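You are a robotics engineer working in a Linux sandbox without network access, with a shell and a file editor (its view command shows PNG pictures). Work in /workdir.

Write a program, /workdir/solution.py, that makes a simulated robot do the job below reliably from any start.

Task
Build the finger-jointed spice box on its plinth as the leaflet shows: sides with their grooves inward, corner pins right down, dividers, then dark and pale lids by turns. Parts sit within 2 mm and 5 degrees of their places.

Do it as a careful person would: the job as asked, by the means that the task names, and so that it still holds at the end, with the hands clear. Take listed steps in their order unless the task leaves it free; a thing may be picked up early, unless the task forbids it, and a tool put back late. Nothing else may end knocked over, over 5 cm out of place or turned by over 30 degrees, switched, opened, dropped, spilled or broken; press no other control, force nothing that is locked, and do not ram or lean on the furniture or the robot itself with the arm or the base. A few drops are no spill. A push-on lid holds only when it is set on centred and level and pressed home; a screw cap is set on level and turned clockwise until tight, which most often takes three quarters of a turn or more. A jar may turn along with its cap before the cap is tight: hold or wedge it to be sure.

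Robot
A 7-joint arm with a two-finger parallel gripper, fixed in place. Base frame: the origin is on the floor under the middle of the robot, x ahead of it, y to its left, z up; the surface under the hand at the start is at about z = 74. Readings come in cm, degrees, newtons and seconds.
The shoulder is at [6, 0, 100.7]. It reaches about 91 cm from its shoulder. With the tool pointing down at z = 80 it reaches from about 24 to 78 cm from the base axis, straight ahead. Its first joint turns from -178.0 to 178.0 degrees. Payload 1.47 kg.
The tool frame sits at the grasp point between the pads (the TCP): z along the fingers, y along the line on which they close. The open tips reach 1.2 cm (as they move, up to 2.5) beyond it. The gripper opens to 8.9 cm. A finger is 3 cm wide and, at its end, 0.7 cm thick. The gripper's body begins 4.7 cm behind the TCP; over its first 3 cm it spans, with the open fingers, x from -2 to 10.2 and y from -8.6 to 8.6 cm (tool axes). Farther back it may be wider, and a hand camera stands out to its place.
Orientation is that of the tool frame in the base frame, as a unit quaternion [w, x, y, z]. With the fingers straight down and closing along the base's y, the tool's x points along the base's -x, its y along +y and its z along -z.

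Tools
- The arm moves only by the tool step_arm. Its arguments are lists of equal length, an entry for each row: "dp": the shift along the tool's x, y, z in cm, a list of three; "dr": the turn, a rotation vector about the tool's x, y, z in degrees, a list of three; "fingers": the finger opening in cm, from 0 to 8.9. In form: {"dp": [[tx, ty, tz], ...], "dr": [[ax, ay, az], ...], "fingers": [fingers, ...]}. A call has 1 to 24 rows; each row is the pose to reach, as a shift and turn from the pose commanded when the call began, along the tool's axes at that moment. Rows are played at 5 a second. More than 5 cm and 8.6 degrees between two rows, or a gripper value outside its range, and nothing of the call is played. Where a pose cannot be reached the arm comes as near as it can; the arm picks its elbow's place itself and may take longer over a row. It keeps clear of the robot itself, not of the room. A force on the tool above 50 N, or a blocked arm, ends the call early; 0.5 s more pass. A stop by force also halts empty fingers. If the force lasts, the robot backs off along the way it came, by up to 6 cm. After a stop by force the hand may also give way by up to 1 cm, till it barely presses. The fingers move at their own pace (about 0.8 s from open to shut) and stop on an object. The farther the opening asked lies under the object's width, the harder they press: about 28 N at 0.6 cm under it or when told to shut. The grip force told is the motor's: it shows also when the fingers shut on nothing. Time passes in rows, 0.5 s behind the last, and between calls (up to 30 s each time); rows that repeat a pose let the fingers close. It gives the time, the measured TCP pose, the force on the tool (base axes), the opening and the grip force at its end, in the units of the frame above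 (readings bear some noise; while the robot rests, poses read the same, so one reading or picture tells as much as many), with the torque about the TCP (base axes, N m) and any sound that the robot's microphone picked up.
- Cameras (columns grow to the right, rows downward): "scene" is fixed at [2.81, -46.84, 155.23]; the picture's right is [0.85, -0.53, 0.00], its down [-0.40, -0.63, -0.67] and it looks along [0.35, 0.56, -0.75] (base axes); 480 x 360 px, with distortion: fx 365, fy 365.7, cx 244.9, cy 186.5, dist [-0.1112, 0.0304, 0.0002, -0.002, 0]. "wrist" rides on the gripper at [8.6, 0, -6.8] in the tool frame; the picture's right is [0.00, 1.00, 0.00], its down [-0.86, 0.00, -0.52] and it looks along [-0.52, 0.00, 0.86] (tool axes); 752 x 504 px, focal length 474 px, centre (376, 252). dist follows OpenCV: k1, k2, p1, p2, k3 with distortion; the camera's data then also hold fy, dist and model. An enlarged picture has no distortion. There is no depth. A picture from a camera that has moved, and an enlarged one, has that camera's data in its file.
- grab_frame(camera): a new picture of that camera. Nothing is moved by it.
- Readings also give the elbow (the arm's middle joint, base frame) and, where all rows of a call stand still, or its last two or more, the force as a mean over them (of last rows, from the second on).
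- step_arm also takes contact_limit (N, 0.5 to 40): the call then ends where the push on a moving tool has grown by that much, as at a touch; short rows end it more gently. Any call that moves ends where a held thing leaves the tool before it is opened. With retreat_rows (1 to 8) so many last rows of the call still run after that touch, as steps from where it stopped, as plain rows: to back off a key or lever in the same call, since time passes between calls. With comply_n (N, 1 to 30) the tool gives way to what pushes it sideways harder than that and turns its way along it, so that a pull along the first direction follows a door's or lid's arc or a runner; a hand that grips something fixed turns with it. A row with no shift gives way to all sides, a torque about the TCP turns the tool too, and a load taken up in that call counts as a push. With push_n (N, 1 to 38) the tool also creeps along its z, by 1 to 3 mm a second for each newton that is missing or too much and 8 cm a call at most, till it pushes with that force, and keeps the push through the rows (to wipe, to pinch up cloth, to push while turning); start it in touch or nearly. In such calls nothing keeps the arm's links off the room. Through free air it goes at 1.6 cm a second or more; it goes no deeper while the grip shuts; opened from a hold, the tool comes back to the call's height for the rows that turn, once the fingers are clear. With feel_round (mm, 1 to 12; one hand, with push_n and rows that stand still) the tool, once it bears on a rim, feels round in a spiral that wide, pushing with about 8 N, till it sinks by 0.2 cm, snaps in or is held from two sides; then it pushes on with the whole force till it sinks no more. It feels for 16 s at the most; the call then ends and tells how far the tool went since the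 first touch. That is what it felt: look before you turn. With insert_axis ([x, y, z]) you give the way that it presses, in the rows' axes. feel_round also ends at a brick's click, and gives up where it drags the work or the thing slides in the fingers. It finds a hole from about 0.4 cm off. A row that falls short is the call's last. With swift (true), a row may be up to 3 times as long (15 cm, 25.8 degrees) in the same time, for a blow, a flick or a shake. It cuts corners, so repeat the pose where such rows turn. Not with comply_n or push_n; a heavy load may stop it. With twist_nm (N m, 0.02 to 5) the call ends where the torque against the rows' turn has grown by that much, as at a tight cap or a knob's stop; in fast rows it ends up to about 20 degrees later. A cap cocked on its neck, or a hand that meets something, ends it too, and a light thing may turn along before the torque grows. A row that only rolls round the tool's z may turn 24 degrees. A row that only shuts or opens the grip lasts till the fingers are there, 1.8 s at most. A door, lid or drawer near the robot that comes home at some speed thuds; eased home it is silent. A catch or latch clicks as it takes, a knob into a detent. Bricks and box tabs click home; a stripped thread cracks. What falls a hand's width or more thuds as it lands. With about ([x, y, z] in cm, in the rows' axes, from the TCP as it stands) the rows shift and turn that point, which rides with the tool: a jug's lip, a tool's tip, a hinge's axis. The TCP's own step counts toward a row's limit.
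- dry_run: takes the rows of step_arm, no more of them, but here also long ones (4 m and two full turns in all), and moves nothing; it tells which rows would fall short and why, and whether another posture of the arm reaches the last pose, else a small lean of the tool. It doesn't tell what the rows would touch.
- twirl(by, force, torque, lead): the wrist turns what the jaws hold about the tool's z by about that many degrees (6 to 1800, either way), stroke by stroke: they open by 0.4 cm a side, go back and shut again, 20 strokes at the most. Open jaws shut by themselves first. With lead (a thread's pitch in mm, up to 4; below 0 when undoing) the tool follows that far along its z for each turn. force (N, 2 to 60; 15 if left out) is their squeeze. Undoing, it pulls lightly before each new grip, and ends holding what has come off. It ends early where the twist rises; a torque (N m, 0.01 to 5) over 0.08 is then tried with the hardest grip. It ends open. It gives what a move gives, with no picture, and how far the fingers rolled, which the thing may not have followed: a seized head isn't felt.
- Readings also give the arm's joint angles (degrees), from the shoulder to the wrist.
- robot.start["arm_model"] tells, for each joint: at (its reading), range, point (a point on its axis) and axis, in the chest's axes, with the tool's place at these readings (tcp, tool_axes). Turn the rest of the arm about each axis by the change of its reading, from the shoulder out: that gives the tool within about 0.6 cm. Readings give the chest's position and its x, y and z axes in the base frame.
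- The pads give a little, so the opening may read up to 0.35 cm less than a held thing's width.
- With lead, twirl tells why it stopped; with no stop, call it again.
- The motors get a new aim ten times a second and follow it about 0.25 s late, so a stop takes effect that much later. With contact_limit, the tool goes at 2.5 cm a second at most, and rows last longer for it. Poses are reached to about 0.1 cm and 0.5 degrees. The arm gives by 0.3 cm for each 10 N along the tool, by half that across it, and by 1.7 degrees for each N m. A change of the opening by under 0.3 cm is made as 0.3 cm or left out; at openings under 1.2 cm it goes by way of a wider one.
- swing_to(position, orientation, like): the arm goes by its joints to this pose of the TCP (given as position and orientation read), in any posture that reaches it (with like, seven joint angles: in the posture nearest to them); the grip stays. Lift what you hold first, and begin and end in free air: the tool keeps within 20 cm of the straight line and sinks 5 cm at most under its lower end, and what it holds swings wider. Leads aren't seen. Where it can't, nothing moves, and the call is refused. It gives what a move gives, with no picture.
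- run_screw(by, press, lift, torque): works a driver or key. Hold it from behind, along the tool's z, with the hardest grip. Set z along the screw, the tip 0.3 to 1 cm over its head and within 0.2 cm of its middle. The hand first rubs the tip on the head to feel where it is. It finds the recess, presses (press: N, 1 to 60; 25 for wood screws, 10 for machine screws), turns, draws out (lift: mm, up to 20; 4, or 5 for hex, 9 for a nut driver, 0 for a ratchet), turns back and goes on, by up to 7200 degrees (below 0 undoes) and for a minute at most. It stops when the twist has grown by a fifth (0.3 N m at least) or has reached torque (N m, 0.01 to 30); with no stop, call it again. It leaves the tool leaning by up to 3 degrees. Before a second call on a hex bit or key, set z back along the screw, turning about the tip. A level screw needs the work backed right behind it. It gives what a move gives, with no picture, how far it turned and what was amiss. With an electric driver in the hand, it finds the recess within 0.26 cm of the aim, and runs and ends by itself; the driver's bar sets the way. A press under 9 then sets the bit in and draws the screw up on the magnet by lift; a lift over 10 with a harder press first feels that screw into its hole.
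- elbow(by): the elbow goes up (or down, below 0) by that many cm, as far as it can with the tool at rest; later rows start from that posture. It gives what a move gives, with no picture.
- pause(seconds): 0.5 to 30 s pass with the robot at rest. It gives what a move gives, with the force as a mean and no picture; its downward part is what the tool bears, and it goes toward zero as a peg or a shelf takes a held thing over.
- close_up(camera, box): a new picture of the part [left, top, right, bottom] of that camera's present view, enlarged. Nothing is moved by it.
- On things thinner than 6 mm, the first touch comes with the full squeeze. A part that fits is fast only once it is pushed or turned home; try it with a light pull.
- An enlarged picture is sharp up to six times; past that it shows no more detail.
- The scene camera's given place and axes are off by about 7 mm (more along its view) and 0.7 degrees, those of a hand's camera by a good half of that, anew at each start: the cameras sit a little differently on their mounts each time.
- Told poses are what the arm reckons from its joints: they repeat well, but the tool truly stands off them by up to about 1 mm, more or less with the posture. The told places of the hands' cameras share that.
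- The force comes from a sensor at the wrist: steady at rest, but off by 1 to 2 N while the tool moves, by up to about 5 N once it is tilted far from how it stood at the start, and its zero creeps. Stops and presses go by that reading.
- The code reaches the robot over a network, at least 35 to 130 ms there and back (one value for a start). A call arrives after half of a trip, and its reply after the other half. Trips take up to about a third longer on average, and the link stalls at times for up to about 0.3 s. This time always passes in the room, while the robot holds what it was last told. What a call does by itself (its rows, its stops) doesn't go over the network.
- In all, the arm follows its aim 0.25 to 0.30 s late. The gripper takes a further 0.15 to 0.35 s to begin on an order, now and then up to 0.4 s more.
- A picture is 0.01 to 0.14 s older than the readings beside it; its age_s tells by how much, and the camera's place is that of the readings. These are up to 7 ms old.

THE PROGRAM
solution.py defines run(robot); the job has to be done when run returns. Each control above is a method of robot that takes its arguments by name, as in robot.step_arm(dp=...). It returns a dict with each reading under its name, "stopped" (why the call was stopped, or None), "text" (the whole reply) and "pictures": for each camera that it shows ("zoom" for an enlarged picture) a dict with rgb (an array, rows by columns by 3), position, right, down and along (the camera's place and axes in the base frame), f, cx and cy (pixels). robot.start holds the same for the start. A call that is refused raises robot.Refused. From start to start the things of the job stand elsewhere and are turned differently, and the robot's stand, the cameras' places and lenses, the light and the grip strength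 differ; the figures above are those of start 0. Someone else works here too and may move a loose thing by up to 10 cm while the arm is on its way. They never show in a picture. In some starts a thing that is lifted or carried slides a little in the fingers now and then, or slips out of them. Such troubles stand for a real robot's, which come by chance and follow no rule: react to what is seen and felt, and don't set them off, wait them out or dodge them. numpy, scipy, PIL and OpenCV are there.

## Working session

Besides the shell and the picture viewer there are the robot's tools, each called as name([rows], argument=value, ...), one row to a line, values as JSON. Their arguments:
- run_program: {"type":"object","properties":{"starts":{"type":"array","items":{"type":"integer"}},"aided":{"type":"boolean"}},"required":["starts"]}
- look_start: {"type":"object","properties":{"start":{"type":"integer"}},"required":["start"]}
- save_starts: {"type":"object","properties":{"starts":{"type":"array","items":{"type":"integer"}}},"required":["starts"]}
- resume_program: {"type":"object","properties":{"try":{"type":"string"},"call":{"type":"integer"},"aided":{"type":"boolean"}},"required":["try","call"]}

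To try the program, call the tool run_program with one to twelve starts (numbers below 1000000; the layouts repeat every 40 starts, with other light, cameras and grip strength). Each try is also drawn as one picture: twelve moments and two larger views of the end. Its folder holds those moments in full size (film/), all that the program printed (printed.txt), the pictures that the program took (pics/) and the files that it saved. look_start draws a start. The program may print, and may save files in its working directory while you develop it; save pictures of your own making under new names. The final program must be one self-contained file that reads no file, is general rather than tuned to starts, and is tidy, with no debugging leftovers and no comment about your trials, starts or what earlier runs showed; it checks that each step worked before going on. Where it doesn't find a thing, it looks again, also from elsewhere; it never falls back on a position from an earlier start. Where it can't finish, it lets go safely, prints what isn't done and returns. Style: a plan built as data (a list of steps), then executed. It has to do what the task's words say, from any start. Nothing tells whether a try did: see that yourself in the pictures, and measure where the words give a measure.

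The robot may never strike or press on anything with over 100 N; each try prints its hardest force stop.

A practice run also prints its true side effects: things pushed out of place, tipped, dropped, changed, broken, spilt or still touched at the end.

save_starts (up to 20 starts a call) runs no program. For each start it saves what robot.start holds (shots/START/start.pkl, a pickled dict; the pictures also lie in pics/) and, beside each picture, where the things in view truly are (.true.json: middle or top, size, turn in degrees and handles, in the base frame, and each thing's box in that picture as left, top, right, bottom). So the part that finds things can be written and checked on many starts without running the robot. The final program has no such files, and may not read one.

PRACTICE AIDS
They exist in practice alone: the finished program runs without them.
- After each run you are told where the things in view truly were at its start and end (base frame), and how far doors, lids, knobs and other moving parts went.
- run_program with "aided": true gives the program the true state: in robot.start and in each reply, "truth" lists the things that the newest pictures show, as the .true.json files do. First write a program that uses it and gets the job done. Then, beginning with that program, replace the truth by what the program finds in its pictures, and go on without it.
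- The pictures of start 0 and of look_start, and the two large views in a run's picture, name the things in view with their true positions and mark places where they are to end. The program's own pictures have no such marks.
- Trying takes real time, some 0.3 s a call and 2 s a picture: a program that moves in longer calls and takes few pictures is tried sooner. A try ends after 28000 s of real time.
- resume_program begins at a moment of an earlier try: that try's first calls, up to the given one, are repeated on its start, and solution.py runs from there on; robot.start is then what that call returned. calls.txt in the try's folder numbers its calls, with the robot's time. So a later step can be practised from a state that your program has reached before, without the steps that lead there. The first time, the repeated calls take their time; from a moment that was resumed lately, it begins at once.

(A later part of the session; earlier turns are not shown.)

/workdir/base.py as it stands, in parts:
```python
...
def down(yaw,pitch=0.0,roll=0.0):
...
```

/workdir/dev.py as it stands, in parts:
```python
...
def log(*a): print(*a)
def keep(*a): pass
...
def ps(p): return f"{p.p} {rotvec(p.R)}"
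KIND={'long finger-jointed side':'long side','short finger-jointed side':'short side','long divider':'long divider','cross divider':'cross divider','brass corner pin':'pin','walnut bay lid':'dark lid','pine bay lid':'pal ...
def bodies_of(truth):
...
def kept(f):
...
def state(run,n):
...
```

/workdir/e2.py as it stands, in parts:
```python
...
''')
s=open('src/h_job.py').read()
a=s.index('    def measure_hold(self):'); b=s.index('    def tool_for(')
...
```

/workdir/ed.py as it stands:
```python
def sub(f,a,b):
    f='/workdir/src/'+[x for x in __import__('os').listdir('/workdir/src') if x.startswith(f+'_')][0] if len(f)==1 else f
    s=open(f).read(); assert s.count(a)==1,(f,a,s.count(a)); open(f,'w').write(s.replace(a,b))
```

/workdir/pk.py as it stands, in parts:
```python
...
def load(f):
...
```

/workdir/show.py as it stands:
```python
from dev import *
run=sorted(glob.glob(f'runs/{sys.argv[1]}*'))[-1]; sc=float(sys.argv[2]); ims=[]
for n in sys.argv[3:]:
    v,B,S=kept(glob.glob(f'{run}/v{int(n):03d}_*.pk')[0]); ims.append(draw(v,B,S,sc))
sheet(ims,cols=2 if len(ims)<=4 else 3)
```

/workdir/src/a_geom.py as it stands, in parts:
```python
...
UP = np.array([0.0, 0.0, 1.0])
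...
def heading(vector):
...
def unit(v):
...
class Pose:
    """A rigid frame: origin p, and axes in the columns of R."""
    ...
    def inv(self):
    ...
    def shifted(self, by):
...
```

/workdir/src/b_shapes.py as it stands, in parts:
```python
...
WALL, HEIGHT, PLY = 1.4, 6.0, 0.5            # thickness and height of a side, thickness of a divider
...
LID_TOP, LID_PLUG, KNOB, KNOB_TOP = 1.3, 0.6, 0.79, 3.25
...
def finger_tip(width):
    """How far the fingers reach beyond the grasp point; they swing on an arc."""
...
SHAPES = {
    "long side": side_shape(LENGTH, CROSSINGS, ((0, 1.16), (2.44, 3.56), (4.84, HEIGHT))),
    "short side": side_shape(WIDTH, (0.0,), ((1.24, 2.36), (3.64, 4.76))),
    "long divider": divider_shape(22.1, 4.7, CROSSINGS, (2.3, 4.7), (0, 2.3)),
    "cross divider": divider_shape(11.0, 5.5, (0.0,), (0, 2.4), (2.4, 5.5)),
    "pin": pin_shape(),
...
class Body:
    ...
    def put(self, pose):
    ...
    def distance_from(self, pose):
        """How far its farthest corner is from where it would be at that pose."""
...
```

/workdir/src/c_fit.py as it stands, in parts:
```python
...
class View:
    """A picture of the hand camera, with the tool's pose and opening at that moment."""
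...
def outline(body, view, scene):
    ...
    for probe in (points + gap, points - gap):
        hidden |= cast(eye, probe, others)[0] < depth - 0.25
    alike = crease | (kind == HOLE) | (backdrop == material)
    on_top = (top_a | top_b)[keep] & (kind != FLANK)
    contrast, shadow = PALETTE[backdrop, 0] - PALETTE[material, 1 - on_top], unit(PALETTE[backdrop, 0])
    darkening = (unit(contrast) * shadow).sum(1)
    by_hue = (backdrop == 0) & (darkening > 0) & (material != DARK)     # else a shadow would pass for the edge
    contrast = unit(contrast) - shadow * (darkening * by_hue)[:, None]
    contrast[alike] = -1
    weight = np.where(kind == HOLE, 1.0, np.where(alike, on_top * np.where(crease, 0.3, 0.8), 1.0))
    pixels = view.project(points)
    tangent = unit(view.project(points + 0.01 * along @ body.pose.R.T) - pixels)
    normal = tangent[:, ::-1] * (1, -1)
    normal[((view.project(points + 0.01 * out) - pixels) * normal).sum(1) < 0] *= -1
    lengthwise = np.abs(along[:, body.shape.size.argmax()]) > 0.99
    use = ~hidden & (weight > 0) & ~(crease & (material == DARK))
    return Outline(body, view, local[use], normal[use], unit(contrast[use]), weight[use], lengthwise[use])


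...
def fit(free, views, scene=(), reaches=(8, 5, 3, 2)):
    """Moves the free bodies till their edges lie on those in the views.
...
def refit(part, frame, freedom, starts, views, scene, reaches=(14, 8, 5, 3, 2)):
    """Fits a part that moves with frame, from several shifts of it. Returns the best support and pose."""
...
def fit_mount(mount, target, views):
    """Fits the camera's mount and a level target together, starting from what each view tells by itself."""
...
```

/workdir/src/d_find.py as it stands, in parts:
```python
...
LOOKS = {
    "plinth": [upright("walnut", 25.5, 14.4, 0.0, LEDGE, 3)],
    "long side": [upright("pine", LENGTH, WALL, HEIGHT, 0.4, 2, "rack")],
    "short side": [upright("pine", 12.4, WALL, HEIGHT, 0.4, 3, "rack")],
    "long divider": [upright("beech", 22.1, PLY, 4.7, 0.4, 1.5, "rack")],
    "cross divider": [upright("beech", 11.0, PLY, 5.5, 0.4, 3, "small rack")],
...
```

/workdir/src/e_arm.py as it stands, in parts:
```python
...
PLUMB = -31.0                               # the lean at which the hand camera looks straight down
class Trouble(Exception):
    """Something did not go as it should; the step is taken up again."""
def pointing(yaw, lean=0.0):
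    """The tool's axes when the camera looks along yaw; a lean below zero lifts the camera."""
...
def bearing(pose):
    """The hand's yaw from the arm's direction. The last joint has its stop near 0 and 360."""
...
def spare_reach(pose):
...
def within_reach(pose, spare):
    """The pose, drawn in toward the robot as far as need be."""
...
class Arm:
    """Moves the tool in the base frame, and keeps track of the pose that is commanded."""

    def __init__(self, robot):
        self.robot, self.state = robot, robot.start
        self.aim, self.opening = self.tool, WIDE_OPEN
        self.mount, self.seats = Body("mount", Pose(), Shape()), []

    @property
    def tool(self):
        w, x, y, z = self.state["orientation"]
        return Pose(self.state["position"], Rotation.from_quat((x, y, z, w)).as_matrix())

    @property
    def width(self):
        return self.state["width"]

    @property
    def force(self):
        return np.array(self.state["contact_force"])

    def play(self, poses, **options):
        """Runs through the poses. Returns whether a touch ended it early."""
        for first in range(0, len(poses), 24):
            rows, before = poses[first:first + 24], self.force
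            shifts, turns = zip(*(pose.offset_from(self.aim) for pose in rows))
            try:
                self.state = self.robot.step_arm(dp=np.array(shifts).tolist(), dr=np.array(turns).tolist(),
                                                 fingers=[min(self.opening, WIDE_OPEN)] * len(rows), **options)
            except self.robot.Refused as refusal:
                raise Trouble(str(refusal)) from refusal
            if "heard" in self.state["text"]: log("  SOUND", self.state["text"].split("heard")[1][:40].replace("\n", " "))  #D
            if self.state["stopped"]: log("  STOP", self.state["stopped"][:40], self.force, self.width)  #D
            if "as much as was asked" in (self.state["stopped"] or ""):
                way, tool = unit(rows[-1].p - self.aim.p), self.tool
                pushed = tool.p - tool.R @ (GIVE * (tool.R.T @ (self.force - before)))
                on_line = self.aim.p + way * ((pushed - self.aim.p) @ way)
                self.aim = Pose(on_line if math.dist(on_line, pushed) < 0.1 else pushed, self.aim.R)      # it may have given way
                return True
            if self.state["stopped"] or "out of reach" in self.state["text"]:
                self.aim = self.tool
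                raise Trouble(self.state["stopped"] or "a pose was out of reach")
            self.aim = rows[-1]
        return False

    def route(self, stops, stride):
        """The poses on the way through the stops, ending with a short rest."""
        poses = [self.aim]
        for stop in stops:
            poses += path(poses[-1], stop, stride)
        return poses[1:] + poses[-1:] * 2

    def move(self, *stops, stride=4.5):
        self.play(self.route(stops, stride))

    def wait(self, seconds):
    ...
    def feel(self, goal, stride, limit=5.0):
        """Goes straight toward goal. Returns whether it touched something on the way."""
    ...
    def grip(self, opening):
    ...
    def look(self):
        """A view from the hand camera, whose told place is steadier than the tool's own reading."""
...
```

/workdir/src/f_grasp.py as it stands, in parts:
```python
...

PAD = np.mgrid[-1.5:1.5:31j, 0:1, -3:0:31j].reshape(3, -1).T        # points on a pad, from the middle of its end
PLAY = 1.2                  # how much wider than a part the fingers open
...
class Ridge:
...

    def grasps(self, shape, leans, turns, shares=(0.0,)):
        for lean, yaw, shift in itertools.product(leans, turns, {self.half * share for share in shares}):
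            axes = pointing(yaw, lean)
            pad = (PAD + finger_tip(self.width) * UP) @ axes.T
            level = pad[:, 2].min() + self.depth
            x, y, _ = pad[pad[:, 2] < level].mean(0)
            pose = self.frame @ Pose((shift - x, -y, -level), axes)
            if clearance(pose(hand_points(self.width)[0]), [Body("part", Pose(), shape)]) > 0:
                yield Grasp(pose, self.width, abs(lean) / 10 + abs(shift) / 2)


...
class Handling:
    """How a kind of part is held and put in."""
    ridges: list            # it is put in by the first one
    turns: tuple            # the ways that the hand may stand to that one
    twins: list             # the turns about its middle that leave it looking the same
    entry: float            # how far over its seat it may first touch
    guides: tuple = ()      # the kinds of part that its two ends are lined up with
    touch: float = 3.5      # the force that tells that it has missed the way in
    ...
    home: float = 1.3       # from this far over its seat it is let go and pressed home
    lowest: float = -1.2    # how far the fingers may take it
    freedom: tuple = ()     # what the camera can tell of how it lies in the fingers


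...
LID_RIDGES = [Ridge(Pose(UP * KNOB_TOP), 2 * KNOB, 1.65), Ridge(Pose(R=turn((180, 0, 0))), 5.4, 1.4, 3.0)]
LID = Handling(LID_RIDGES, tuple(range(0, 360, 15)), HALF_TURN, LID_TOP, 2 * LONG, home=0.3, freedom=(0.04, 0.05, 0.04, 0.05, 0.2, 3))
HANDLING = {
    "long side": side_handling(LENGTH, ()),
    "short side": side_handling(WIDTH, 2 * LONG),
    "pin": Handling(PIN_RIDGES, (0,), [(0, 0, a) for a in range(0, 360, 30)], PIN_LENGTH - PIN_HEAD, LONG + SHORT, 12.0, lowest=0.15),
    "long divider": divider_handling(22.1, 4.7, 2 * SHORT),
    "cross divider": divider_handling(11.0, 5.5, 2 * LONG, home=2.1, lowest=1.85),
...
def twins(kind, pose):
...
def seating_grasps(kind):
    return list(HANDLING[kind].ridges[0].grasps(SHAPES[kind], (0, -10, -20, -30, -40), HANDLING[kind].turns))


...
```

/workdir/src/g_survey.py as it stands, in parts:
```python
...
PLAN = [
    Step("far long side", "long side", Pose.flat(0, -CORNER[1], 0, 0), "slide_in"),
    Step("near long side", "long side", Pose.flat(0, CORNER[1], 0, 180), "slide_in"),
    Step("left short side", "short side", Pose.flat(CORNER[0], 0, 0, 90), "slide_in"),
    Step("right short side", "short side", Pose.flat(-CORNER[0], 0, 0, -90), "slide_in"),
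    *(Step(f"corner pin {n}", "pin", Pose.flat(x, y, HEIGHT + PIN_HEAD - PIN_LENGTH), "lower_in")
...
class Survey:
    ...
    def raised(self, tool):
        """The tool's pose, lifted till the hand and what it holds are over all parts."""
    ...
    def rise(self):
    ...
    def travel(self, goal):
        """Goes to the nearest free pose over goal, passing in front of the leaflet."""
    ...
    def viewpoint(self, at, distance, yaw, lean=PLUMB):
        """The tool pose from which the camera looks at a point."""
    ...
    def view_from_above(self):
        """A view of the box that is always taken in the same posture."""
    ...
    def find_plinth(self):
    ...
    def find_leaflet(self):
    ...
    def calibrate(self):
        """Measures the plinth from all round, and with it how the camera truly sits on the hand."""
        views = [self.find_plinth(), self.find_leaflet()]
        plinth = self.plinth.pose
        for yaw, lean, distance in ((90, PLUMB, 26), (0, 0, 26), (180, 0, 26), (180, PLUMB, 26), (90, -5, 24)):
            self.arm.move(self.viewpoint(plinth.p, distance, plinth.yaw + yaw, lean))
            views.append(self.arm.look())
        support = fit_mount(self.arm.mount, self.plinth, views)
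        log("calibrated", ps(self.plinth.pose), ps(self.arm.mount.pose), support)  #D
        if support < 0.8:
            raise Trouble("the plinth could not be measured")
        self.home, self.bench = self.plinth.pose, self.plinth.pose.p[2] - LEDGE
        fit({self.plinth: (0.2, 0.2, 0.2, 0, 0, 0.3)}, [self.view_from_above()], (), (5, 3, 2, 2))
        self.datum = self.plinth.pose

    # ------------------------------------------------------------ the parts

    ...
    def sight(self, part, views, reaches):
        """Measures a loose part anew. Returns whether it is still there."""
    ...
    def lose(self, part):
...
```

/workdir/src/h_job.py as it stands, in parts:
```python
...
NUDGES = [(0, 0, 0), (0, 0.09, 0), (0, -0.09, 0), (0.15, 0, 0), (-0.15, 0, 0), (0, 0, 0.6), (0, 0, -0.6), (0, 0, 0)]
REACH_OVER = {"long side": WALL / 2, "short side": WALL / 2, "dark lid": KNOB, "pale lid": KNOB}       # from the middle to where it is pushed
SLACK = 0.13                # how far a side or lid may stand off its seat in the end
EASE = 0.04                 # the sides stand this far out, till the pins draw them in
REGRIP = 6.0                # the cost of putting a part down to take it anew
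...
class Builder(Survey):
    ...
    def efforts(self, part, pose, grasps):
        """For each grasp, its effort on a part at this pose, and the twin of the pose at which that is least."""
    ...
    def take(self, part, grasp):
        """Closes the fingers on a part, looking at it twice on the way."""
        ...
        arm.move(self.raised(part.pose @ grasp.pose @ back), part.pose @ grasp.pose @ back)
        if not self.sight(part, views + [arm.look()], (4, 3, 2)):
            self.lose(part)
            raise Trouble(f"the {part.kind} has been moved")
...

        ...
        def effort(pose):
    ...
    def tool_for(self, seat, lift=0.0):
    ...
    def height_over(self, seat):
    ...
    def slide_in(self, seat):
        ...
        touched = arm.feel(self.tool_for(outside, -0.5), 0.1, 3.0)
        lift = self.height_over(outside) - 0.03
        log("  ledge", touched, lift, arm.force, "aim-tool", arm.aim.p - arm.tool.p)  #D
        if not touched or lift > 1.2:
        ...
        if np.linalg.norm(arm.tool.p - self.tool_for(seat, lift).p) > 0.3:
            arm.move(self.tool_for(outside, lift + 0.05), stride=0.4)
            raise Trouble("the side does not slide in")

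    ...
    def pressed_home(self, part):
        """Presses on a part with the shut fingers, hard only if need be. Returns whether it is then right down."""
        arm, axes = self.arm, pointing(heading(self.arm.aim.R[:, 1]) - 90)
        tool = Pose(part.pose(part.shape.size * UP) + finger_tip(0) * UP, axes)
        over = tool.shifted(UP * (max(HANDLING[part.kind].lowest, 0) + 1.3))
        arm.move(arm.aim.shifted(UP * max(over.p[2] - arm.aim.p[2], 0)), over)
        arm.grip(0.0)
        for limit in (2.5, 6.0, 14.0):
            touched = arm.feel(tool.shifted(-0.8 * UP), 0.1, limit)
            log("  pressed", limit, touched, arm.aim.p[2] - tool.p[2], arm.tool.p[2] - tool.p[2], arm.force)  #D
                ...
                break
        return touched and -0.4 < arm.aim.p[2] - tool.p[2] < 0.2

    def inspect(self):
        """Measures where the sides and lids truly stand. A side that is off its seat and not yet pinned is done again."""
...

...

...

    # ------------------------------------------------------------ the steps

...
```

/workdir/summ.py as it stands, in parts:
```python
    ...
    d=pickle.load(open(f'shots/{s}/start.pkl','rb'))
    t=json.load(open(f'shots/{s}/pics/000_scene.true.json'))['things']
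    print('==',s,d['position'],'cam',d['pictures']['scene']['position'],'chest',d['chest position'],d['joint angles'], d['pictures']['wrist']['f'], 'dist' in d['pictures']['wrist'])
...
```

```bash
cd /workdir; export OMP_NUM_THREADS=1; cat > t28.py <<'E'
from dev import *
for run in sys.argv[1:]:
  fs=sorted(glob.glob(f'runs/{run}/v*_inspect.pk')); out=[]
  prev=None
  for f in fs:
    v,b,B=kept(f); part=b[-1]
    if prev and not part.kind.endswith('side') and len(b)>len(prev[1]):
        seat=min((s for s in PLAN if s.kind==part.kind),key=lambda s:np.linalg.norm((b[0].pose@s.seat).p-part.pose.p))
        part.pose=b[0].pose@seat.seat
        r=[refit(part,part.pose,(0.1,0.1,0,0,0,0.3),[np.zeros(3)],[w],B,(4,3,2)) for w in (v,prev[0])]
        out.append(f"{part.kind[:6]} {r[0][0]:.2f}/{r[1][0]:.2f} {(b[0].pose.inv(r[0][1].p)-seat.seat.p)[:2].round(2)}")
    prev=v,b
  print(run,*out,sep=' | ')
E
python3 t28.py 024_start57 024_start58 024_start59 024_start56 023_start52 023_start53
```

```text
024_start57 | pin 0.83/0.16 [ 0.02 -0.04] | pin 0.88/0.29 [ 0.04 -0.01] | pin 1.00/0.52 [-0.   -0.04] | pin 0.96/0.21 [ 0.01 -0.09] | long d 0.56/0.32 [-0.08 -0.02] | cross  0.40/0.27 [-0.03  0.09] | cross  0.50/0.35 [-0.    0.11] | cross  0.53/0.36 [0.02 0.09] | dark l 0.66/0.50 [-0.02 -0.02] | pale l 0.94/0.34 [ 0.02 -0.05] | dark l 0.65/0.34 [ 0.05 -0.03] | pale l 0.87/0.55 [ 0.08 -0.05]
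024_start58 | pin 0.00/0.00 [0. 0.] | pin 0.88/0.33 [0.03 0.03] | pin 1.00/0.17 [ 0.01 -0.03] | pin 0.95/0.31 [ 0.01 -0.07] | long d 0.61/0.40 [0.05 0.01] | cross  0.67/0.52 [0.04 0.12] | cross  0.53/0.35 [0.03 0.12] | cross  0.71/0.39 [0.   0.07] | dark l 0.71/0.64 [ 0.11 -0.02] | pale l 0.70/0.35 [0.07 0.03] | dark l 0.52/0.63 [ 0.06 -0.07] | pale l 0.85/0.14 [ 0.08 -0.01]
024_start59 | pin 0.88/0.39 [-0.04 -0.05] | pin 0.89/0.37 [-0.01 -0.05] | pin 0.78/0.41 [-0.06 -0.06] | pin 0.88/0.22 [-0.02 -0.1 ] | long d 0.63/0.38 [-0.05 -0.04] | cross  0.66/0.32 [-0.08  0.09] | cross  0.59/0.50 [-0.04  0.07] | cross  0.54/0.48 [-0.08  0.11] | dark l 0.66/0.35 [ 0.05 -0.04] | pale l 0.73/0.41 [-0.   -0.05] | dark l 0.42/0.68 [ 0.08 -0.03] | pale l 0.73/0.58 [-0.03 -0.02]
024_start56 | pin 0.00/0.00 [-0. -0.] | pin 0.93/0.23 [ 0.03 -0.04] | pin 0.00/0.00 [ 0. -0.] | pin 0.97/0.36 [-0.03 -0.09]
023_start52 | pin 1.00/0.10 [-0.   -0.04] | pin 0.90/0.31 [-0.02 -0.05] | pin 1.00/0.71 [-0.05 -0.05] | pin 0.90/0.32 [-0.04 -0.07] | long d 0.59/0.31 [-0.08 -0.07] | cross  0.96/0.31 [-0.01  0.03]
023_start53 | pin 0.83/0.32 [ 0.02 -0.04] | pin 0.93/0.19 [ 0.05 -0.07] | pin 0.78/0.32 [ 0.01 -0.06] | pin 0.95/0.25 [-0.04 -0.05] | long d 0.54/0.36 [-0.02  0.01] | cross  0.98/0.57 [0.   0.06]
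```

```bash
cd /workdir; export OMP_NUM_THREADS=1; cat > t29.py <<'E'
from dev import *
for s in range(40):
    t=json.load(open(f'shots/{s}/pics/000_scene.true.json')); t=t if isinstance(t,list) else t['things']
    B=bodies_of(t); out=[]
    for b in B:
        if b.kind=='long divider' : pass
        b.stand=Body(LOOKS[b.kind][0].stand,b.pose)
    order=list(HANDLING)
    for b in B:
        obst=[x for x in B if order.index(x.kind)>order.index(b.kind)]+[x.stand for x in B if x.stand.kind!='mat']+[Body('bench',Pose((0,0,74)))]
        G=seating_grasps(b.kind)
        c=[(min(g.effort(p,obst) for p in twins(b.kind,b.pose)[:2 if b.kind!='pin' else 12])+g.cost,g) for g in G]
        e,g=min(c,key=lambda x:x[0])
        if e>5: out.append(f"{b.kind} r={np.linalg.norm(b.pose.p[:2]-(6,0)):.0f} e={e:.1f} gc={g.cost:.1f}")
    print(s,len(B),*out,sep=' | ')
E
python3 t29.py
```

```text
0 | 16
1 | 16
2 | 16 | long divider r=77 e=6.0 gc=4.0
3 | 13
4 | 14
5 | 14 | long divider r=78 e=6.0 gc=4.0
6 | 16
7 | 16
8 | 16
9 | 16
10 | 16
11 | 16 | long divider r=79 e=6.0 gc=4.0
12 | 16
13 | 15 | long divider r=78 e=12.6 gc=4.0
14 | 16
15 | 15
16 | 16 | long divider r=79 e=100.0 gc=0.0
17 | 16
18 | 14
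19 | 16
20 | 11
21 | 16
22 | 16
23 | 16
24 | 16 | long divider r=79 e=7.1 gc=4.0
25 | 14
26 | 11
27 | 16
28 | 16 | long divider r=79 e=12.5 gc=4.0
29 | 15
30 | 16
31 | 16
32 | 16
33 | 16
34 | 16
35 | 16
36 | 16
37 | 14
38 | 16 | pale lid r=82 e=5.8 gc=4.0
39 | 15
```

```bash
cd /workdir; export OMP_NUM_THREADS=1; python3 show.py 024_start57 1 19 20 31 38
```

```text
(no output)
```

View /workdir/pics/a.png

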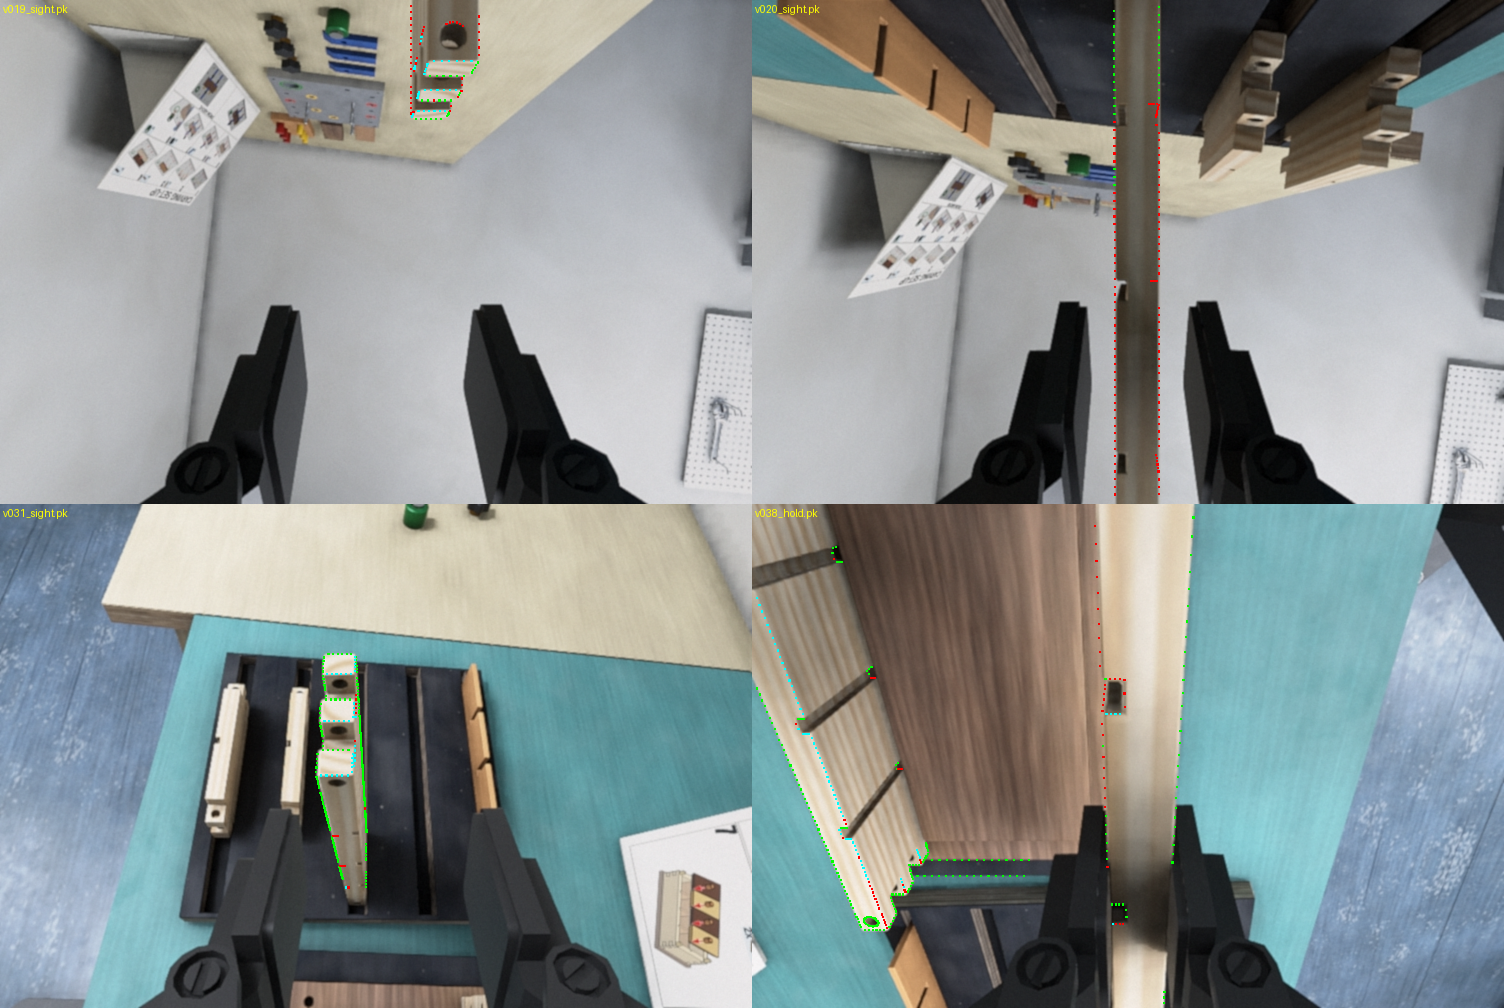

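```bash
cd /workdir; cat droptest.py resumetail.py; grep -h -B3 -A1 "left the tool" runs/01[5-6]*/calls.txt runs/024*/calls.txt | cut -c1-200 | head -60
```

```text
def _truth(b, kind):
    t = View.truth or []
    name = {"pin": "pin", "dark lid": "walnut bay", "pale lid": "pine bay", "long side": "long finger", "short side": "short finger"}.get(kind, kind)
    return [(x["centre"], x.get("yaw"), x.get("tilt")) for x in t if name in x["name"]]

def run(robot):
    b = Builder(robot); b.calibrate(); b.search(HANDLING); arm = b.arm
    rng = np.random.default_rng(int(abs(b.home.p.sum()) * 1000))
    kinds = KINDS if "KINDS" in globals() else ["cross divider", "pin", "long divider", str(rng.choice(["long side", "short side"])), str(rng.choice(["dark lid", "pale lid"]))]
    for kind in kinds:
        step = next(s for s in PLAN if s.kind == kind); b.tried.clear()
        log("== DROP", kind, arm.state["t"]); dump(b)
        try:
            move = b.choose(step); move.part.pose = move.pose; stand = move.part.stand
            b.take(move.part, move.grasp); b.rise()
            way = unit((b.home.p - arm.aim.p) * (1, 1, 0)); far = rng.uniform(1.5, 6) if "lid" not in kind else rng.uniform(4, 12)
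            arm.move(arm.aim.shifted(way * far * 0.3))
            arm.opening = move.grasp.width + 1.0
            arm.play([arm.aim.shifted(way * far * k / 4) for k in range(1, 6)])
            arm.grip(0.0); b.recover()
        except Trouble as t:
            log("TROUBLE in drop", t); b.recover()
        for n in range(5):
            log("== try", n, kind, arm.state["t"]); dump(b)
            try:
                if b.part: b.put_back()
                while b.lost: b.find_again(b.lost[0])
                log("  truth", _truth(b, kind))
                if not any(p.kind == kind and not p.stand for p in b.loose): print(kind, "NOT FOUND"); log("NOT FOUND"); break
                move = b.choose(step); part = move.part
                if move.final and n and part.pose.R[2, 2] > 0.99 or move.final and min(part.distance_from(t) for t in twins(kind, stand.pose)) < 0.5:
                    print(kind, "recovered after", n, "moves"); part.stand = stand; break
                part.pose = move.pose; b.tried += [move.pose @ move.grasp.pose]
                b.take(part, move.grasp)
                if move.final: b.put_back(); continue
                if not b.put_down(move.goal): raise Trouble("not into its stand")
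                b.let_go()
            except Trouble as t:
                log("TROUBLE", t); print(kind, t)
                with suppress(Trouble): b.recover()
                if "as it lies" in str(t): break
        else:
            print(kind, "NOT recovered")
        with suppress(Trouble):
            if b.part: b.put_back()
        b.lost.clear()
        for p in b.loose: p.stand = p.stand or Body("mat", p.pose)
    b.view_from_above()

def run(robot):
    builder = resumed(robot, BLOB)
    print("undone", [s.name for s in builder.build()])
    builder.view_from_above()
```

```bash
cd /workdir; python3 - <<'E'
from ed import sub
sub('h','''REACH_OVER = {"long side": WALL / 2, "short side": WALL / 2, "dark lid": KNOB, "pale lid": KNOB}       # from the middle to where it is pushed
SLACK = 0.13                # how far a side or lid may stand off its seat in the end
''','''SLACK = 0.12                # how far a side may stand out from its seat in the end
''')
sub('h','''        lift = self.height_over(outside) - 0.03
''','''        lift = self.height_over(outside) - 0.08
''')
sub('h','''            arm.move(self.tool_for(outside, lift + 0.05), stride=0.4)''','''            arm.move(self.tool_for(outside, lift + 0.1), stride=0.4)''')
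sub('h','''        """Presses on a part with the shut fingers, hard only if need be. Returns whether it is then right down."""
        arm, axes = self.arm, pointing(heading(self.arm.aim.R[:, 1]) - 90)
        tool = Pose(part.pose(part.shape.size * UP) + finger_tip(0) * UP, axes)
        over = tool.shifted(UP * (max(HANDLING[part.kind].lowest, 0) + 1.3))
''','''        """Presses on a part with the shut fingers, hard only if need be. Returns whether it is then right down."""
        arm, handling = self.arm, HANDLING[part.kind]
        tool = Pose(part.pose(part.shape.size * UP) + finger_tip(0) * UP, pointing(heading(arm.aim.R[:, 1]) - 90))
        over = tool.shifted(UP * (max(handling.lowest, 0) + 1.3))
''')
sub('h','''            touched = arm.feel(tool.shifted(-0.8 * UP), 0.1, limit)''','''            touched = arm.feel(tool.shifted(handling.pressed * UP), 0.1, limit)''')
sub('h','''        return touched and -0.4 < arm.aim.p[2] - tool.p[2] < 0.2
''','''        return -0.4 < arm.aim.p[2] - tool.p[2] < 0.2
''')
src=open('src/h_job.py').read()
a=src.index('    def inspect(self):'); b=src.index('    # ------------------------------------------------------------ the steps')
src=src[:a]+'''    @property
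    def sides(self):
        return {step: part for step, part in self.placed.items() if step.kind.endswith("side")}

    def inspect(self):
        """Measures where the sides truly stand. One that is off its seat and not yet pinned is done again."""
        view, sides = self.view_from_above(), self.sides
        self.plinth.put(self.datum)
        for side in reversed(sides.values()):
            side.pose = refit(side, side.pose, (0.5, 0.5, 0, 0, 0, 2), [np.zeros(3)], [view], self.scene, (8, 5, 3, 2))[1]
        support = fit({side: (0.1, 0.1, 0, 0, 0, 0.3) for side in sides.values()}, [view], self.scene, (3, 2))
        log("  inspect", *[f"{(self.datum.inv(sides[s].pose.p) - s.seat.p)[:2]}{support[sides[s]]:.1f}" for s in PLAN if s in sides])  #D
        keep(view, "inspect", [self.plinth] + self.plinth.riders, self.scene)  #D
        for step, side in sides.items():
            if len(sides) == len(self.placed) and (support[side] < 0.6 or side.distance_from(self.datum @ step.seat) > 0.35):
                self.lose(self.placed.pop(step))
        if len(sides) > len(self.sides):
            raise Trouble("a side stands off its place")

    def square_up(self):
        """Where the work has spread the sides, pushes them back, low down, with the edge of the shut fingers."""
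        arm = self.arm
        for _ in range(6):
            inward = {step: (self.datum @ step.seat).inv(side.pose.p)[1] for step, side in self.sides.items()}
            step = min(inward, key=inward.get)
            if inward[step] > -SLACK:
                return
            seat = self.home @ step.seat
            place = seat((0, -(WALL + FINGER) / 2 + 0.03, 2.2 + finger_tip(0)))
            tool = min((Pose(place, pointing(seat.yaw + yaw)) for yaw in (90, -90)), key=lambda pose: abs(bearing(pose) - 180))
            beside, arm.opening = tool.shifted(-0.8 * seat.R[:, 1]), 0.0
            self.travel(beside)
            if not arm.feel(beside, 0.5, 4.0):
                arm.feel(tool, 0.08, 6.0)
                log("  pushed", step.name, arm.tool.p - tool.p, arm.force)  #D
                arm.move(beside)
            self.rise()
            self.inspect()

'''+src[b:]
open('src/h_job.py','w').write(src)
sub('h','''        if not self.sight(part, views + [arm.look()], (4, 3, 2)):
''','''        if not self.sight(part, views + [arm.look()], (4, 3, 2)) and part.stand:
''')
sub('f','''PAD = np.mgrid[-1.5:1.5:31j, 0:1, -3:0:31j]''','''FINGER = 3.0                # how wide a finger is
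PAD = np.mgrid[-1.5:1.5:31j, 0:1, -3:0:31j]''')
sub('f','''    lowest: float = -1.2    # how far the fingers may take it
''','''    lowest: float = -1.2    # how far the fingers may take it
    pressed: float = -0.8   # how far they may press it; a load on a lid would wedge the sides apart
''')
sub('f','''home=0.3, freedom=(0.04, 0.05, 0.04, 0.05, 0.2, 3))''','''home=0.35, lowest=0.1, pressed=0.1,
               freedom=(0.04, 0.05, 0.04, 0.05, 0.2, 3))''')
sub('f','''    return list(HANDLING[kind].ridges[0].grasps(SHAPES[kind], (0, -10, -20, -30, -40), HANDLING[kind].turns))''',
'''    handling = HANDLING[kind]
    return list(handling.ridges[0].grasps(SHAPES[kind], range(0, -51, -10), handling.turns, (0, -0.32, 0.32, -0.64, 0.64)))''')
sub('f','''    def grasps(self, shape, leans, turns, shares=(0.0,)):''','''    def grasps(self, shape, leans, turns, shares):''')
sub('f','''abs(lean) / 10 + abs(shift) / 2)''','''abs(lean) / 10 + abs(shift) / 1.5)''')
sub('c','''    contrast[alike] = -1
''','''    contrast[alike] = -1
    contrast[~alike & np.isinf(behind) & (unit(points - eye)[:, 2] > -0.4)] = 1        # the room is lighter than a shaded face
''')
sub('g','''        """Measures the plinth from all round, and with it how the camera truly sits on the hand."""
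        views = [self.find_plinth(), self.find_leaflet()]
        plinth = self.plinth.pose
        for yaw, lean, distance in ((90, PLUMB, 26), (0, 0, 26), (180, 0, 26), (180, PLUMB, 26), (90, -5, 24)):
            self.arm.move(self.viewpoint(plinth.p, distance, plinth.yaw + yaw, lean))
            views.append(self.arm.look())
        support = fit_mount(self.arm.mount, self.plinth, views)
        log("calibrated", ps(self.plinth.pose), ps(self.arm.mount.pose), support)  #D
        if support < 0.8:
            raise Trouble("the plinth could not be measured")
''','''        """Measures the plinth from all round, and with it how the camera truly sits on the hand."""
        for farther in (0, 3, 6):
            self.arm.mount.pose = Pose()
            views = [self.find_plinth(), self.find_leaflet()]
            plinth = self.plinth.pose
            for yaw, lean, distance in ((90, PLUMB, 26), (0, 0, 26), (180, 0, 26), (180, PLUMB, 26), (90, -5, 24)):
                self.arm.move(within_reach(self.viewpoint(plinth.p, distance + farther, plinth.yaw + yaw, lean), 0.5))
                views.append(self.arm.look())
            support = fit_mount(self.arm.mount, self.plinth, views)
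            log("calibrated", ps(self.plinth.pose), ps(self.arm.mount.pose), support)  #D
            if support > 0.8:
                break
        else:
            raise Trouble("the plinth could not be measured")
''')
E
cat > inject.py <<'E'

def _truth(kind):
    name = {"pin": "pin", "dark lid": "walnut bay", "pale lid": "pine bay", "long side": "long finger", "short side": "short finger"}.get(kind, kind)
    return [(x["centre"], x.get("yaw"), x.get("tilt")) for x in View.truth or [] if name in x["name"]]

_take, _choose, _again, _build = Builder.take, Builder.choose, Builder.find_again, Builder.build
_S = dict(done=set(), rng=None)
CHANCE = {"long side": 0.35, "short side": 0.35, "pin": 0.3, "long divider": 0.6, "cross divider": 0.45, "dark lid": 0.3, "pale lid": 0.3}
def choose(self, step):
    _S["step"] = step
    return _choose(self, step)
def take(self, part, grasp):
    _take(self, part, grasp)
    step, arm = _S["step"], self.arm
    rng = _S["rng"] = _S["rng"] or np.random.default_rng(int(abs(self.home.p.sum()) * 1000))
    if step in _S["done"]: return
    _S["done"].add(step)
    if rng.random() > CHANCE[part.kind]: return
    top = self.raised(arm.aim); carry = rng.random() < 0.35
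    if carry:
        self.rise(); end = self.raised(self.home @ step.seat @ self.hold.inv)
        poses = [self.raised(p) for p in arm.route([end], 4.2)]; n = int(rng.integers(0, max(len(poses) - 4, 1)))
        if n: arm.play(poses[:n])
        rest = poses[n:n + 5]
    else:
        poses = arm.route([top], 3.0); n = int(rng.integers(1, max(len(poses) - 2, 2)))
        arm.play(poses[:n]); rest = poses[n:]
    log("INJECT", part.kind, "carry" if carry else "lift", n)
    arm.opening = grasp.width + 0.6
    arm.play(rest); arm.grip(0.0)
    raise Trouble("injected drop")
def find_again(self, part):
    _again(self, part); log("  truth", _truth(part.kind))
Builder.take, Builder.choose, Builder.find_again = take, choose, find_again
E
export OMP_NUM_THREADS=1; python3 t29.py | grep "|.*|"; python3 - <<'E'
from dev import *
import time
b=state('024_start56',8); t=time.time(); b.choose(PLAN[8]); print(time.time()-t)
b=state('024_start56',0); t=time.time(); b.choose(PLAN[0]); print(time.time()-t)
for n in (19,20,22,23):
    v,B,S=kept(glob.glob(f'runs/024_start57/v0{n}_*')[0]); print(refit(B[0],Pose(B[0].middle),(0.3,0.3,0.1,0.3,0.3,1),[np.zeros(3)],[v],S,(8,4,3,2))[0])
E
python3 build.py inject.py
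```

```text
2 | 16 | long divider r=77 e=6.0 gc=4.0
5 | 14 | long divider r=78 e=6.0 gc=4.0
11 | 16 | long divider r=79 e=6.0 gc=4.0
13 | 15 | long divider r=78 e=8.1 gc=5.0
16 | 16 | long divider r=79 e=11.3 gc=6.8
24 | 16 | long divider r=79 e=7.1 gc=4.0
28 | 16 | long divider r=79 e=8.0 gc=5.0
38 | 16 | pale lid r=82 e=5.8 gc=4.0
choice 27.9 True [64.639 53.618 74.393] [ -0.      0.    -82.006] grasp [6.062 0.    5.287] [  -0. -150.   -0.] 0.5 goal [ 0.  -0.   0.5] [  0.   0. 180.]
0.49486732482910156
choice 3.1 True [53.531 52.05  74.369] [-0.    -0.    98.037] grasp [-0.208  0.     6.445] [179.315  -0.     15.688] 1.4 goal [ 0.  -5.9  0. ] [-0. -0. -0.]
0.40813112258911133
0.5863945578231292
0.5200119474313023
0.592517006802721
0.8720707795313247
1698 lines
```

```bash
cd /workdir; export OMP_NUM_THREADS=1; python3 - <<'E'
from dev import *
b=state('024_start56',8); st=PLAN[8]; part=[p for p in b.loose if p.kind==st.kind][0]
G=seating_grasps(st.kind)
s,_=b.efforts(part,b.home@st.seat,G); p,ps_=b.efforts(part,part.pose,G)
for k in np.argsort(s+p+[g.cost for g in G])[:12]:
    g=G[k]; t=ps_[k]@g.pose; print(ps(g.pose),round(g.cost,1),'pick',round(p[k],1),'reach',round(spare_reach(t),1),round(spare_reach(t.shifted(12*UP)),1),'seat',round(s[k],1))
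E
```

```text
[-6.062  0.     5.287] [173.867  -0.     46.587] 6.6 pick 12.7 reach 1.7 0.7 seat 8.6
[6.062 0.    5.287] [  -0. -150.   -0.] 6.6 pick 12.7 reach 1.7 0.7 seat 8.6
[6.189 0.    5.243] [  -0. -140.   -0.] 7.6 pick 5.3 reach 2.8 2.4 seat 15.1
[-6.189  0.     5.243] [169.145  -0.     61.564] 7.6 pick 5.3 reach 2.8 2.4 seat 15.1
[-3.453  0.     5.243] [169.145  -0.     61.564] 5.8 pick 10.1 reach 1.8 1.4 seat 15.0
[3.453 0.    5.243] [  -0. -140.   -0.] 5.8 pick 10.1 reach 1.8 1.4 seat 15.0
[0.    0.    4.884] [  0. 180.   0.] 0.0 pick 100.0 reach -7.0 -8.6 seat 1.6
[-0.    -0.     4.884] [180.  -0.   0.] 0.0 pick 100.0 reach -7.0 -8.6 seat 1.6
[-2.736  0.     4.884] [  0. 180.   0.] 1.8 pick 100.0 reach -5.5 -7.1 seat 1.5
[ 2.736 -0.     4.884] [180.  -0.   0.] 1.8 pick 100.0 reach -8.6 -10.1 seat 1.5
[-0.201  0.     5.105] [179.315  -0.     15.688] 1.0 pick 100.0 reach -4.6 -6.0 seat 2.4
[0.201 0.    5.105] [  -0. -170.   -0.] 1.0 pick 100.0 reach -9.7 -11.3 seat 2.4
```

run_program(starts=[96,60,61,62], aided=true)

```text
start 96: the program ran to its end; ended at 701 s after 373 calls; force stops 0; side effects: none; picture: runs/025_start96/film.png
truly, at the start (base frame, cm): long finger-jointed side middle [53.5, 52.0, 77.4], turned 98.0 degrees; short finger-jointed side middle [42.2, 50.4, 77.4], turned 98.0 degrees; long finger-jointed side middle [59.2, 52.8, 77.4], turned 98.0 degrees; short finger-jointed side middle [47.9, 51.2, 77.4], turned 98.0 degrees; long divider middle [64.6, 53.5, 76.7], turned -82.0 degrees; cross divider middle [39.0, -4.3, 77.1], turned -94.0 degrees; cross divider middle [43.8, -4.6, 77.1], turned -94.0 degrees; cross divider middle [48.6, -5.0, 77.1], turned -94.0 degrees; brass corner pin middle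 [46.7, -17.8, 78.8], turned -90.0 degrees; brass corner pin middle [51.5, -17.8, 78.8], turned -90.0 degrees; brass corner pin middle [46.7, -22.6, 78.8], turned -90.0 degrees; brass corner pin middle [51.5, -22.6, 78.8], turned -90.0 degrees; walnut bay lid middle [70.2, -5.3, 75.6], turned -96.0 degrees; pine bay lid middle [55.3, -7.2, 75.6], turned -90.0 degrees; walnut bay lid middle [62.8, -20.7, 75.6], turned 70.0 degrees; pine bay lid middle [83.8, -22.7, 75.6], turned -107.0 degrees
truly, at the end (base frame, cm): long finger-jointed side middle [62.7, 20.3, 79.3], turned 90.0 degrees; short finger-jointed side middle [56.7, 8.8, 79.3], turned 0.0 degrees; long finger-jointed side middle [50.8, 20.3, 79.3], turned -90.0 degrees; short finger-jointed side middle [56.8, 31.7, 79.3], turned 180.0 degrees; long divider middle [66.2, 39.3, 76.3], turned -155.0 degrees; cross divider middle [39.0, -4.3, 77.1], turned -94.0 degrees; cross divider middle [43.8, -4.6, 77.1], turned -94.0 degrees; cross divider middle [48.6, -5.0, 77.1], turned -94.0 degrees; brass corner pin middle [50.8, 8.8, 79.6], turned -59.0 degrees; brass corner pin middle [62.7, 8.8, 79.6], turned -59.0 degrees; brass corner pin middle [50.9, 31.7, 79.6], turned -30.0 degrees; brass corner pin middle [62.7, 31.7, 79.6], turned -28.0 degrees; walnut bay lid middle [70.2, -5.3, 75.6], turned -96.0 degrees; pine bay lid middle [55.3, -7.2, 75.6], turned -90.0 degrees; walnut bay lid middle [62.8, -20.7, 75.6], turned 70.0 degrees; pine bay lid middle [83.8, -22.7, 75.6], turned -107.0 degrees
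near long side: injected drop
left short side: stopped in row 6: the held thing left the tool; the commanded pose is now the measured one
long divider: injected drop
long divider: the long divider cannot be taken as it lies
long divider: the long divider cannot be taken as it lies
long divider: the long divider cannot be taken as it lies
long divider: the long divider cannot be taken as it lies
long divider: the long divider cannot be taken as it lies
long divider: the long divider cannot be taken as it lies
long divider: the long divider cannot be taken as it lies
long divider: the long divider cannot be taken as it lies
long divider: the long divider cannot be taken as it lies
long divider: the long divider cannot be taken as it lies
long divider: the long divider cannot be taken as it lies
not done: long divider, cross divider 1, cross divider 2, cross divider 3, dark lid on bay 1, pale lid on bay 2, dark lid on bay 3, pale lid on bay 4

start 60: the program ran to its end; ended at 1410 s after 750 calls; force stops 0; side effects: none; picture: runs/025_start60/film.png
truly, at the start (base frame, cm): long finger-jointed side middle [39.5, 47.4, 77.4], turned 91.0 degrees; short finger-jointed side middle [28.1, 47.2, 77.4], turned 91.0 degrees; long finger-jointed side middle [45.2, 47.5, 77.4], turned 91.0 degrees; short finger-jointed side middle [33.8, 47.3, 77.4], turned 91.0 degrees; long divider middle [50.7, 47.7, 76.7], turned -89.0 degrees; cross divider middle [27.2, -11.5, 77.1], turned -84.0 degrees; cross divider middle [32.0, -11.0, 77.1], turned -84.0 degrees; cross divider middle [36.8, -10.5, 77.1], turned -84.0 degrees; brass corner pin middle [33.7, -24.4, 78.8], turned -81.0 degrees; brass corner pin middle [38.5, -23.6, 78.8], turned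 -81.0 degrees; brass corner pin middle [34.5, -29.1, 78.8], turned -81.0 degrees; brass corner pin middle [39.2, -28.4, 78.8], turned -81.0 degrees; walnut bay lid middle [54.8, -11.3, 75.6], turned -82.0 degrees; pine bay lid middle [46.2, -7.3, 75.6], turned -97.0 degrees; walnut bay lid middle [46.5, -26.0, 75.6], turned -93.0 degrees; pine bay lid middle [66.9, -19.2, 75.6], turned 143.0 degrees
truly, at the end (base frame, cm): long finger-jointed side middle [47.7, 15.3, 79.3], turned 90.0 degrees; short finger-jointed side middle [41.8, 26.8, 79.3], turned -180.0 degrees; long finger-jointed side middle [35.9, 15.3, 79.3], turned -90.0 degrees; short finger-jointed side middle [41.9, 3.8, 79.3], turned -180.0 degrees; cross divider middle [41.8, 15.3, 79.6], turned 1.0 degrees; cross divider middle [41.8, 9.8, 79.5], turned 0.0 degrees; brass corner pin middle [35.9, 3.8, 79.6], turned -55.0 degrees; brass corner pin middle [35.9, 26.7, 79.6], turned -25.0 degrees; brass corner pin middle [47.8, 3.9, 79.7], turned -11.0 degrees; brass corner pin middle [47.7, 26.8, 79.6], turned -35.0 degrees; walnut bay lid middle [41.8, 12.6, 83.3], turned 0.0 degrees; pine bay lid middle [41.8, 18.1, 83.3], turned 0.0 degrees; walnut bay lid middle [41.8, 23.5, 83.3], turned 0.0 degrees; pine bay lid middle [41.8, 7.0, 83.3], turned 0.0 degrees; walnut plinth middle [41.8, 15.3, 75.8], turned -90.0 degrees; small slotted board middle [32.0, -11.0, 74.9], turned -84.0 degrees
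right short side: injected drop
corner pin 2: injected drop
corner pin 4: injected drop
dark lid on bay 3: the dark lid has been moved
pale lid on bay 4: injected drop
the box is built

start 61: the program ran to its end; ended at 377 s after 144 calls; force stops 0; side effects: none; picture: runs/025_start61/film.png
truly, at the start (base frame, cm): long finger-jointed side middle [45.0, 47.2, 77.4], turned 85.0 degrees; short finger-jointed side middle [33.7, 48.1, 77.4], turned 85.0 degrees; long finger-jointed side middle [50.7, 46.7, 77.4], turned 85.0 degrees; short finger-jointed side middle [39.3, 47.6, 77.4], turned 85.0 degrees; long divider middle [56.2, 46.2, 76.7], turned -95.0 degrees; cross divider middle [34.7, -8.3, 77.1], turned -89.0 degrees; cross divider middle [39.5, -8.3, 77.1], turned -89.0 degrees; cross divider middle [44.3, -8.2, 77.1], turned -89.0 degrees; brass corner pin middle [29.9, -25.5, 78.8], turned -86.0 degrees; brass corner pin middle [34.7, -25.2, 78.8], turned -86.0 degrees; brass corner pin middle [30.2, -30.3, 78.8], turned -86.0 degrees; brass corner pin middle [35.0, -30.0, 78.8], turned -86.0 degrees; walnut bay lid middle [64.2, -7.4, 75.6], turned -92.0 degrees; pine bay lid middle [53.9, -8.5, 75.6], turned -76.0 degrees; walnut bay lid middle [43.7, -24.8, 75.6], turned 88.0 degrees; pine bay lid middle [62.1, -22.6, 75.6], turned -1.0 degrees
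truly, at the end (base frame, cm): long finger-jointed side middle [52.8, 15.3, 79.3], turned 90.0 degrees; short finger-jointed side middle [35.8, 48.6, 76.7], turned 85.0 degrees; long finger-jointed side middle [40.9, 15.3, 79.3], turned -90.0 degrees; short finger-jointed side middle [39.6, 47.6, 77.5], turned 85.0 degrees; long divider middle [56.2, 46.2, 76.7], turned -95.0 degrees; cross divider middle [34.7, -8.3, 77.1], turned -89.0 degrees; cross divider middle [39.5, -8.3, 77.1], turned -89.0 degrees; cross divider middle [44.3, -8.2, 77.1], turned -89.0 degrees; brass corner pin middle [29.9, -25.5, 78.8], turned -86.0 degrees; brass corner pin middle [34.7, -25.2, 78.8], turned -86.0 degrees; brass corner pin middle [30.2, -30.3, 78.8], turned -86.0 degrees; brass corner pin middle [35.0, -30.0, 78.8], turned -86.0 degrees; walnut bay lid middle [64.2, -7.4, 75.6], turned -92.0 degrees; pine bay lid middle [53.9, -8.5, 75.6], turned -76.0 degrees; walnut bay lid middle [43.7, -24.8, 75.6], turned 88.0 degrees; pine bay lid middle [62.1, -22.6, 75.6], turned -1.0 degrees
left short side: injected drop
left short side: the short side cannot be taken as it lies
left short side: the short side cannot be taken as it lies
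left short side: the short side cannot be taken as it lies
left short side: the short side cannot be taken as it lies
left short side: the short side cannot be taken as it lies
left short side: the short side cannot be taken as it lies
left short side: the short side cannot be taken as it lies
left short side: the short side cannot be taken as it lies
left short side: the short side cannot be taken as it lies
left short side: the short side cannot be taken as it lies
left short side: the short side cannot be taken as it lies
not done: left short side, right short side, corner pin 1, corner pin 2, corner pin 3, corner pin 4, long divider, cross divider 1, cross divider 2, cross divider 3, dark lid on bay 1, pale lid on bay 2, dark lid on bay 3, pale lid on bay 4

start 62: the program ran to its end; ended at 257 s after 152 calls; force stops 0; side effects: none; picture: runs/025_start62/film.png
truly, at the start (base frame, cm): long finger-jointed side middle [48.3, 55.5, 77.4], turned 89.0 degrees; short finger-jointed side middle [36.9, 55.7, 77.4], turned 89.0 degrees; long finger-jointed side middle [54.0, 55.4, 77.4], turned 89.0 degrees; short finger-jointed side middle [42.6, 55.6, 77.4], turned 89.0 degrees; long divider middle [59.5, 55.3, 76.7], turned -91.0 degrees; cross divider middle [38.4, 2.3, 77.1], turned -93.0 degrees; cross divider middle [43.2, 2.1, 77.1], turned -93.0 degrees; cross divider middle [48.0, 1.9, 77.1], turned -93.0 degrees; walnut bay lid middle [73.4, 5.7, 75.6], turned -169.0 degrees; pine bay lid middle [59.8, 0.9, 75.6], turned -80.0 degrees; walnut bay lid middle [48.1, -12.2, 75.6], turned -61.0 degrees; pine bay lid middle [79.7, -17.9, 75.6], turned -32.0 degrees; walnut plinth middle [51.8, 25.3, 75.8], turned -90.0 degrees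; small slotted board middle [43.2, 2.1, 74.9], turned -93.0 degrees
truly, at the end (base frame, cm): long finger-jointed side middle [57.7, 25.2, 79.3], turned 90.0 degrees; short finger-jointed side middle [36.9, 55.7, 77.4], turned 89.0 degrees; long finger-jointed side middle [56.3, 55.2, 76.5], turned 89.0 degrees; short finger-jointed side middle [42.6, 55.6, 77.4], turned 89.0 degrees; long divider middle [59.5, 55.3, 76.8], turned -91.0 degrees; cross divider middle [38.4, 2.3, 77.1], turned -93.0 degrees; cross divider middle [43.2, 2.1, 77.1], turned -93.0 degrees; cross divider middle [48.0, 1.9, 77.1], turned -93.0 degrees; walnut bay lid middle [73.4, 5.7, 75.6], turned -169.0 degrees; pine bay lid middle [59.8, 0.9, 75.6], turned -80.0 degrees; walnut bay lid middle [48.1, -12.2, 75.6], turned -61.0 degrees; pine bay lid middle [79.7, -17.9, 75.6], turned -32.0 degrees; slotted board middle [48.1, 55.5, 74.9], turned -91.0 degrees; walnut plinth middle [51.8, 25.3, 75.8], turned -90.0 degrees
far long side: injected drop
near long side: injected drop
near long side: a pose was out of reach
near long side: a pose was out of reach
near long side: a pose was out of reach
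near long side: a pose was out of reach
near long side: a pose was out of reach
near long side: a pose was out of reach
near long side: a pose was out of reach
near long side: a pose was out of reach
near long side: a pose was out of reach
near long side: a pose was out of reach
near long side: a pose was out of reach
not done: near long side, left short side, right short side, corner pin 1, corner pin 2, corner pin 3, corner pin 4, long divider, cross divider 1, cross divider 2, cross divider 3, dark lid on bay 1, pale lid on bay 2, dark lid on bay 3, pale lid on bay 4
```

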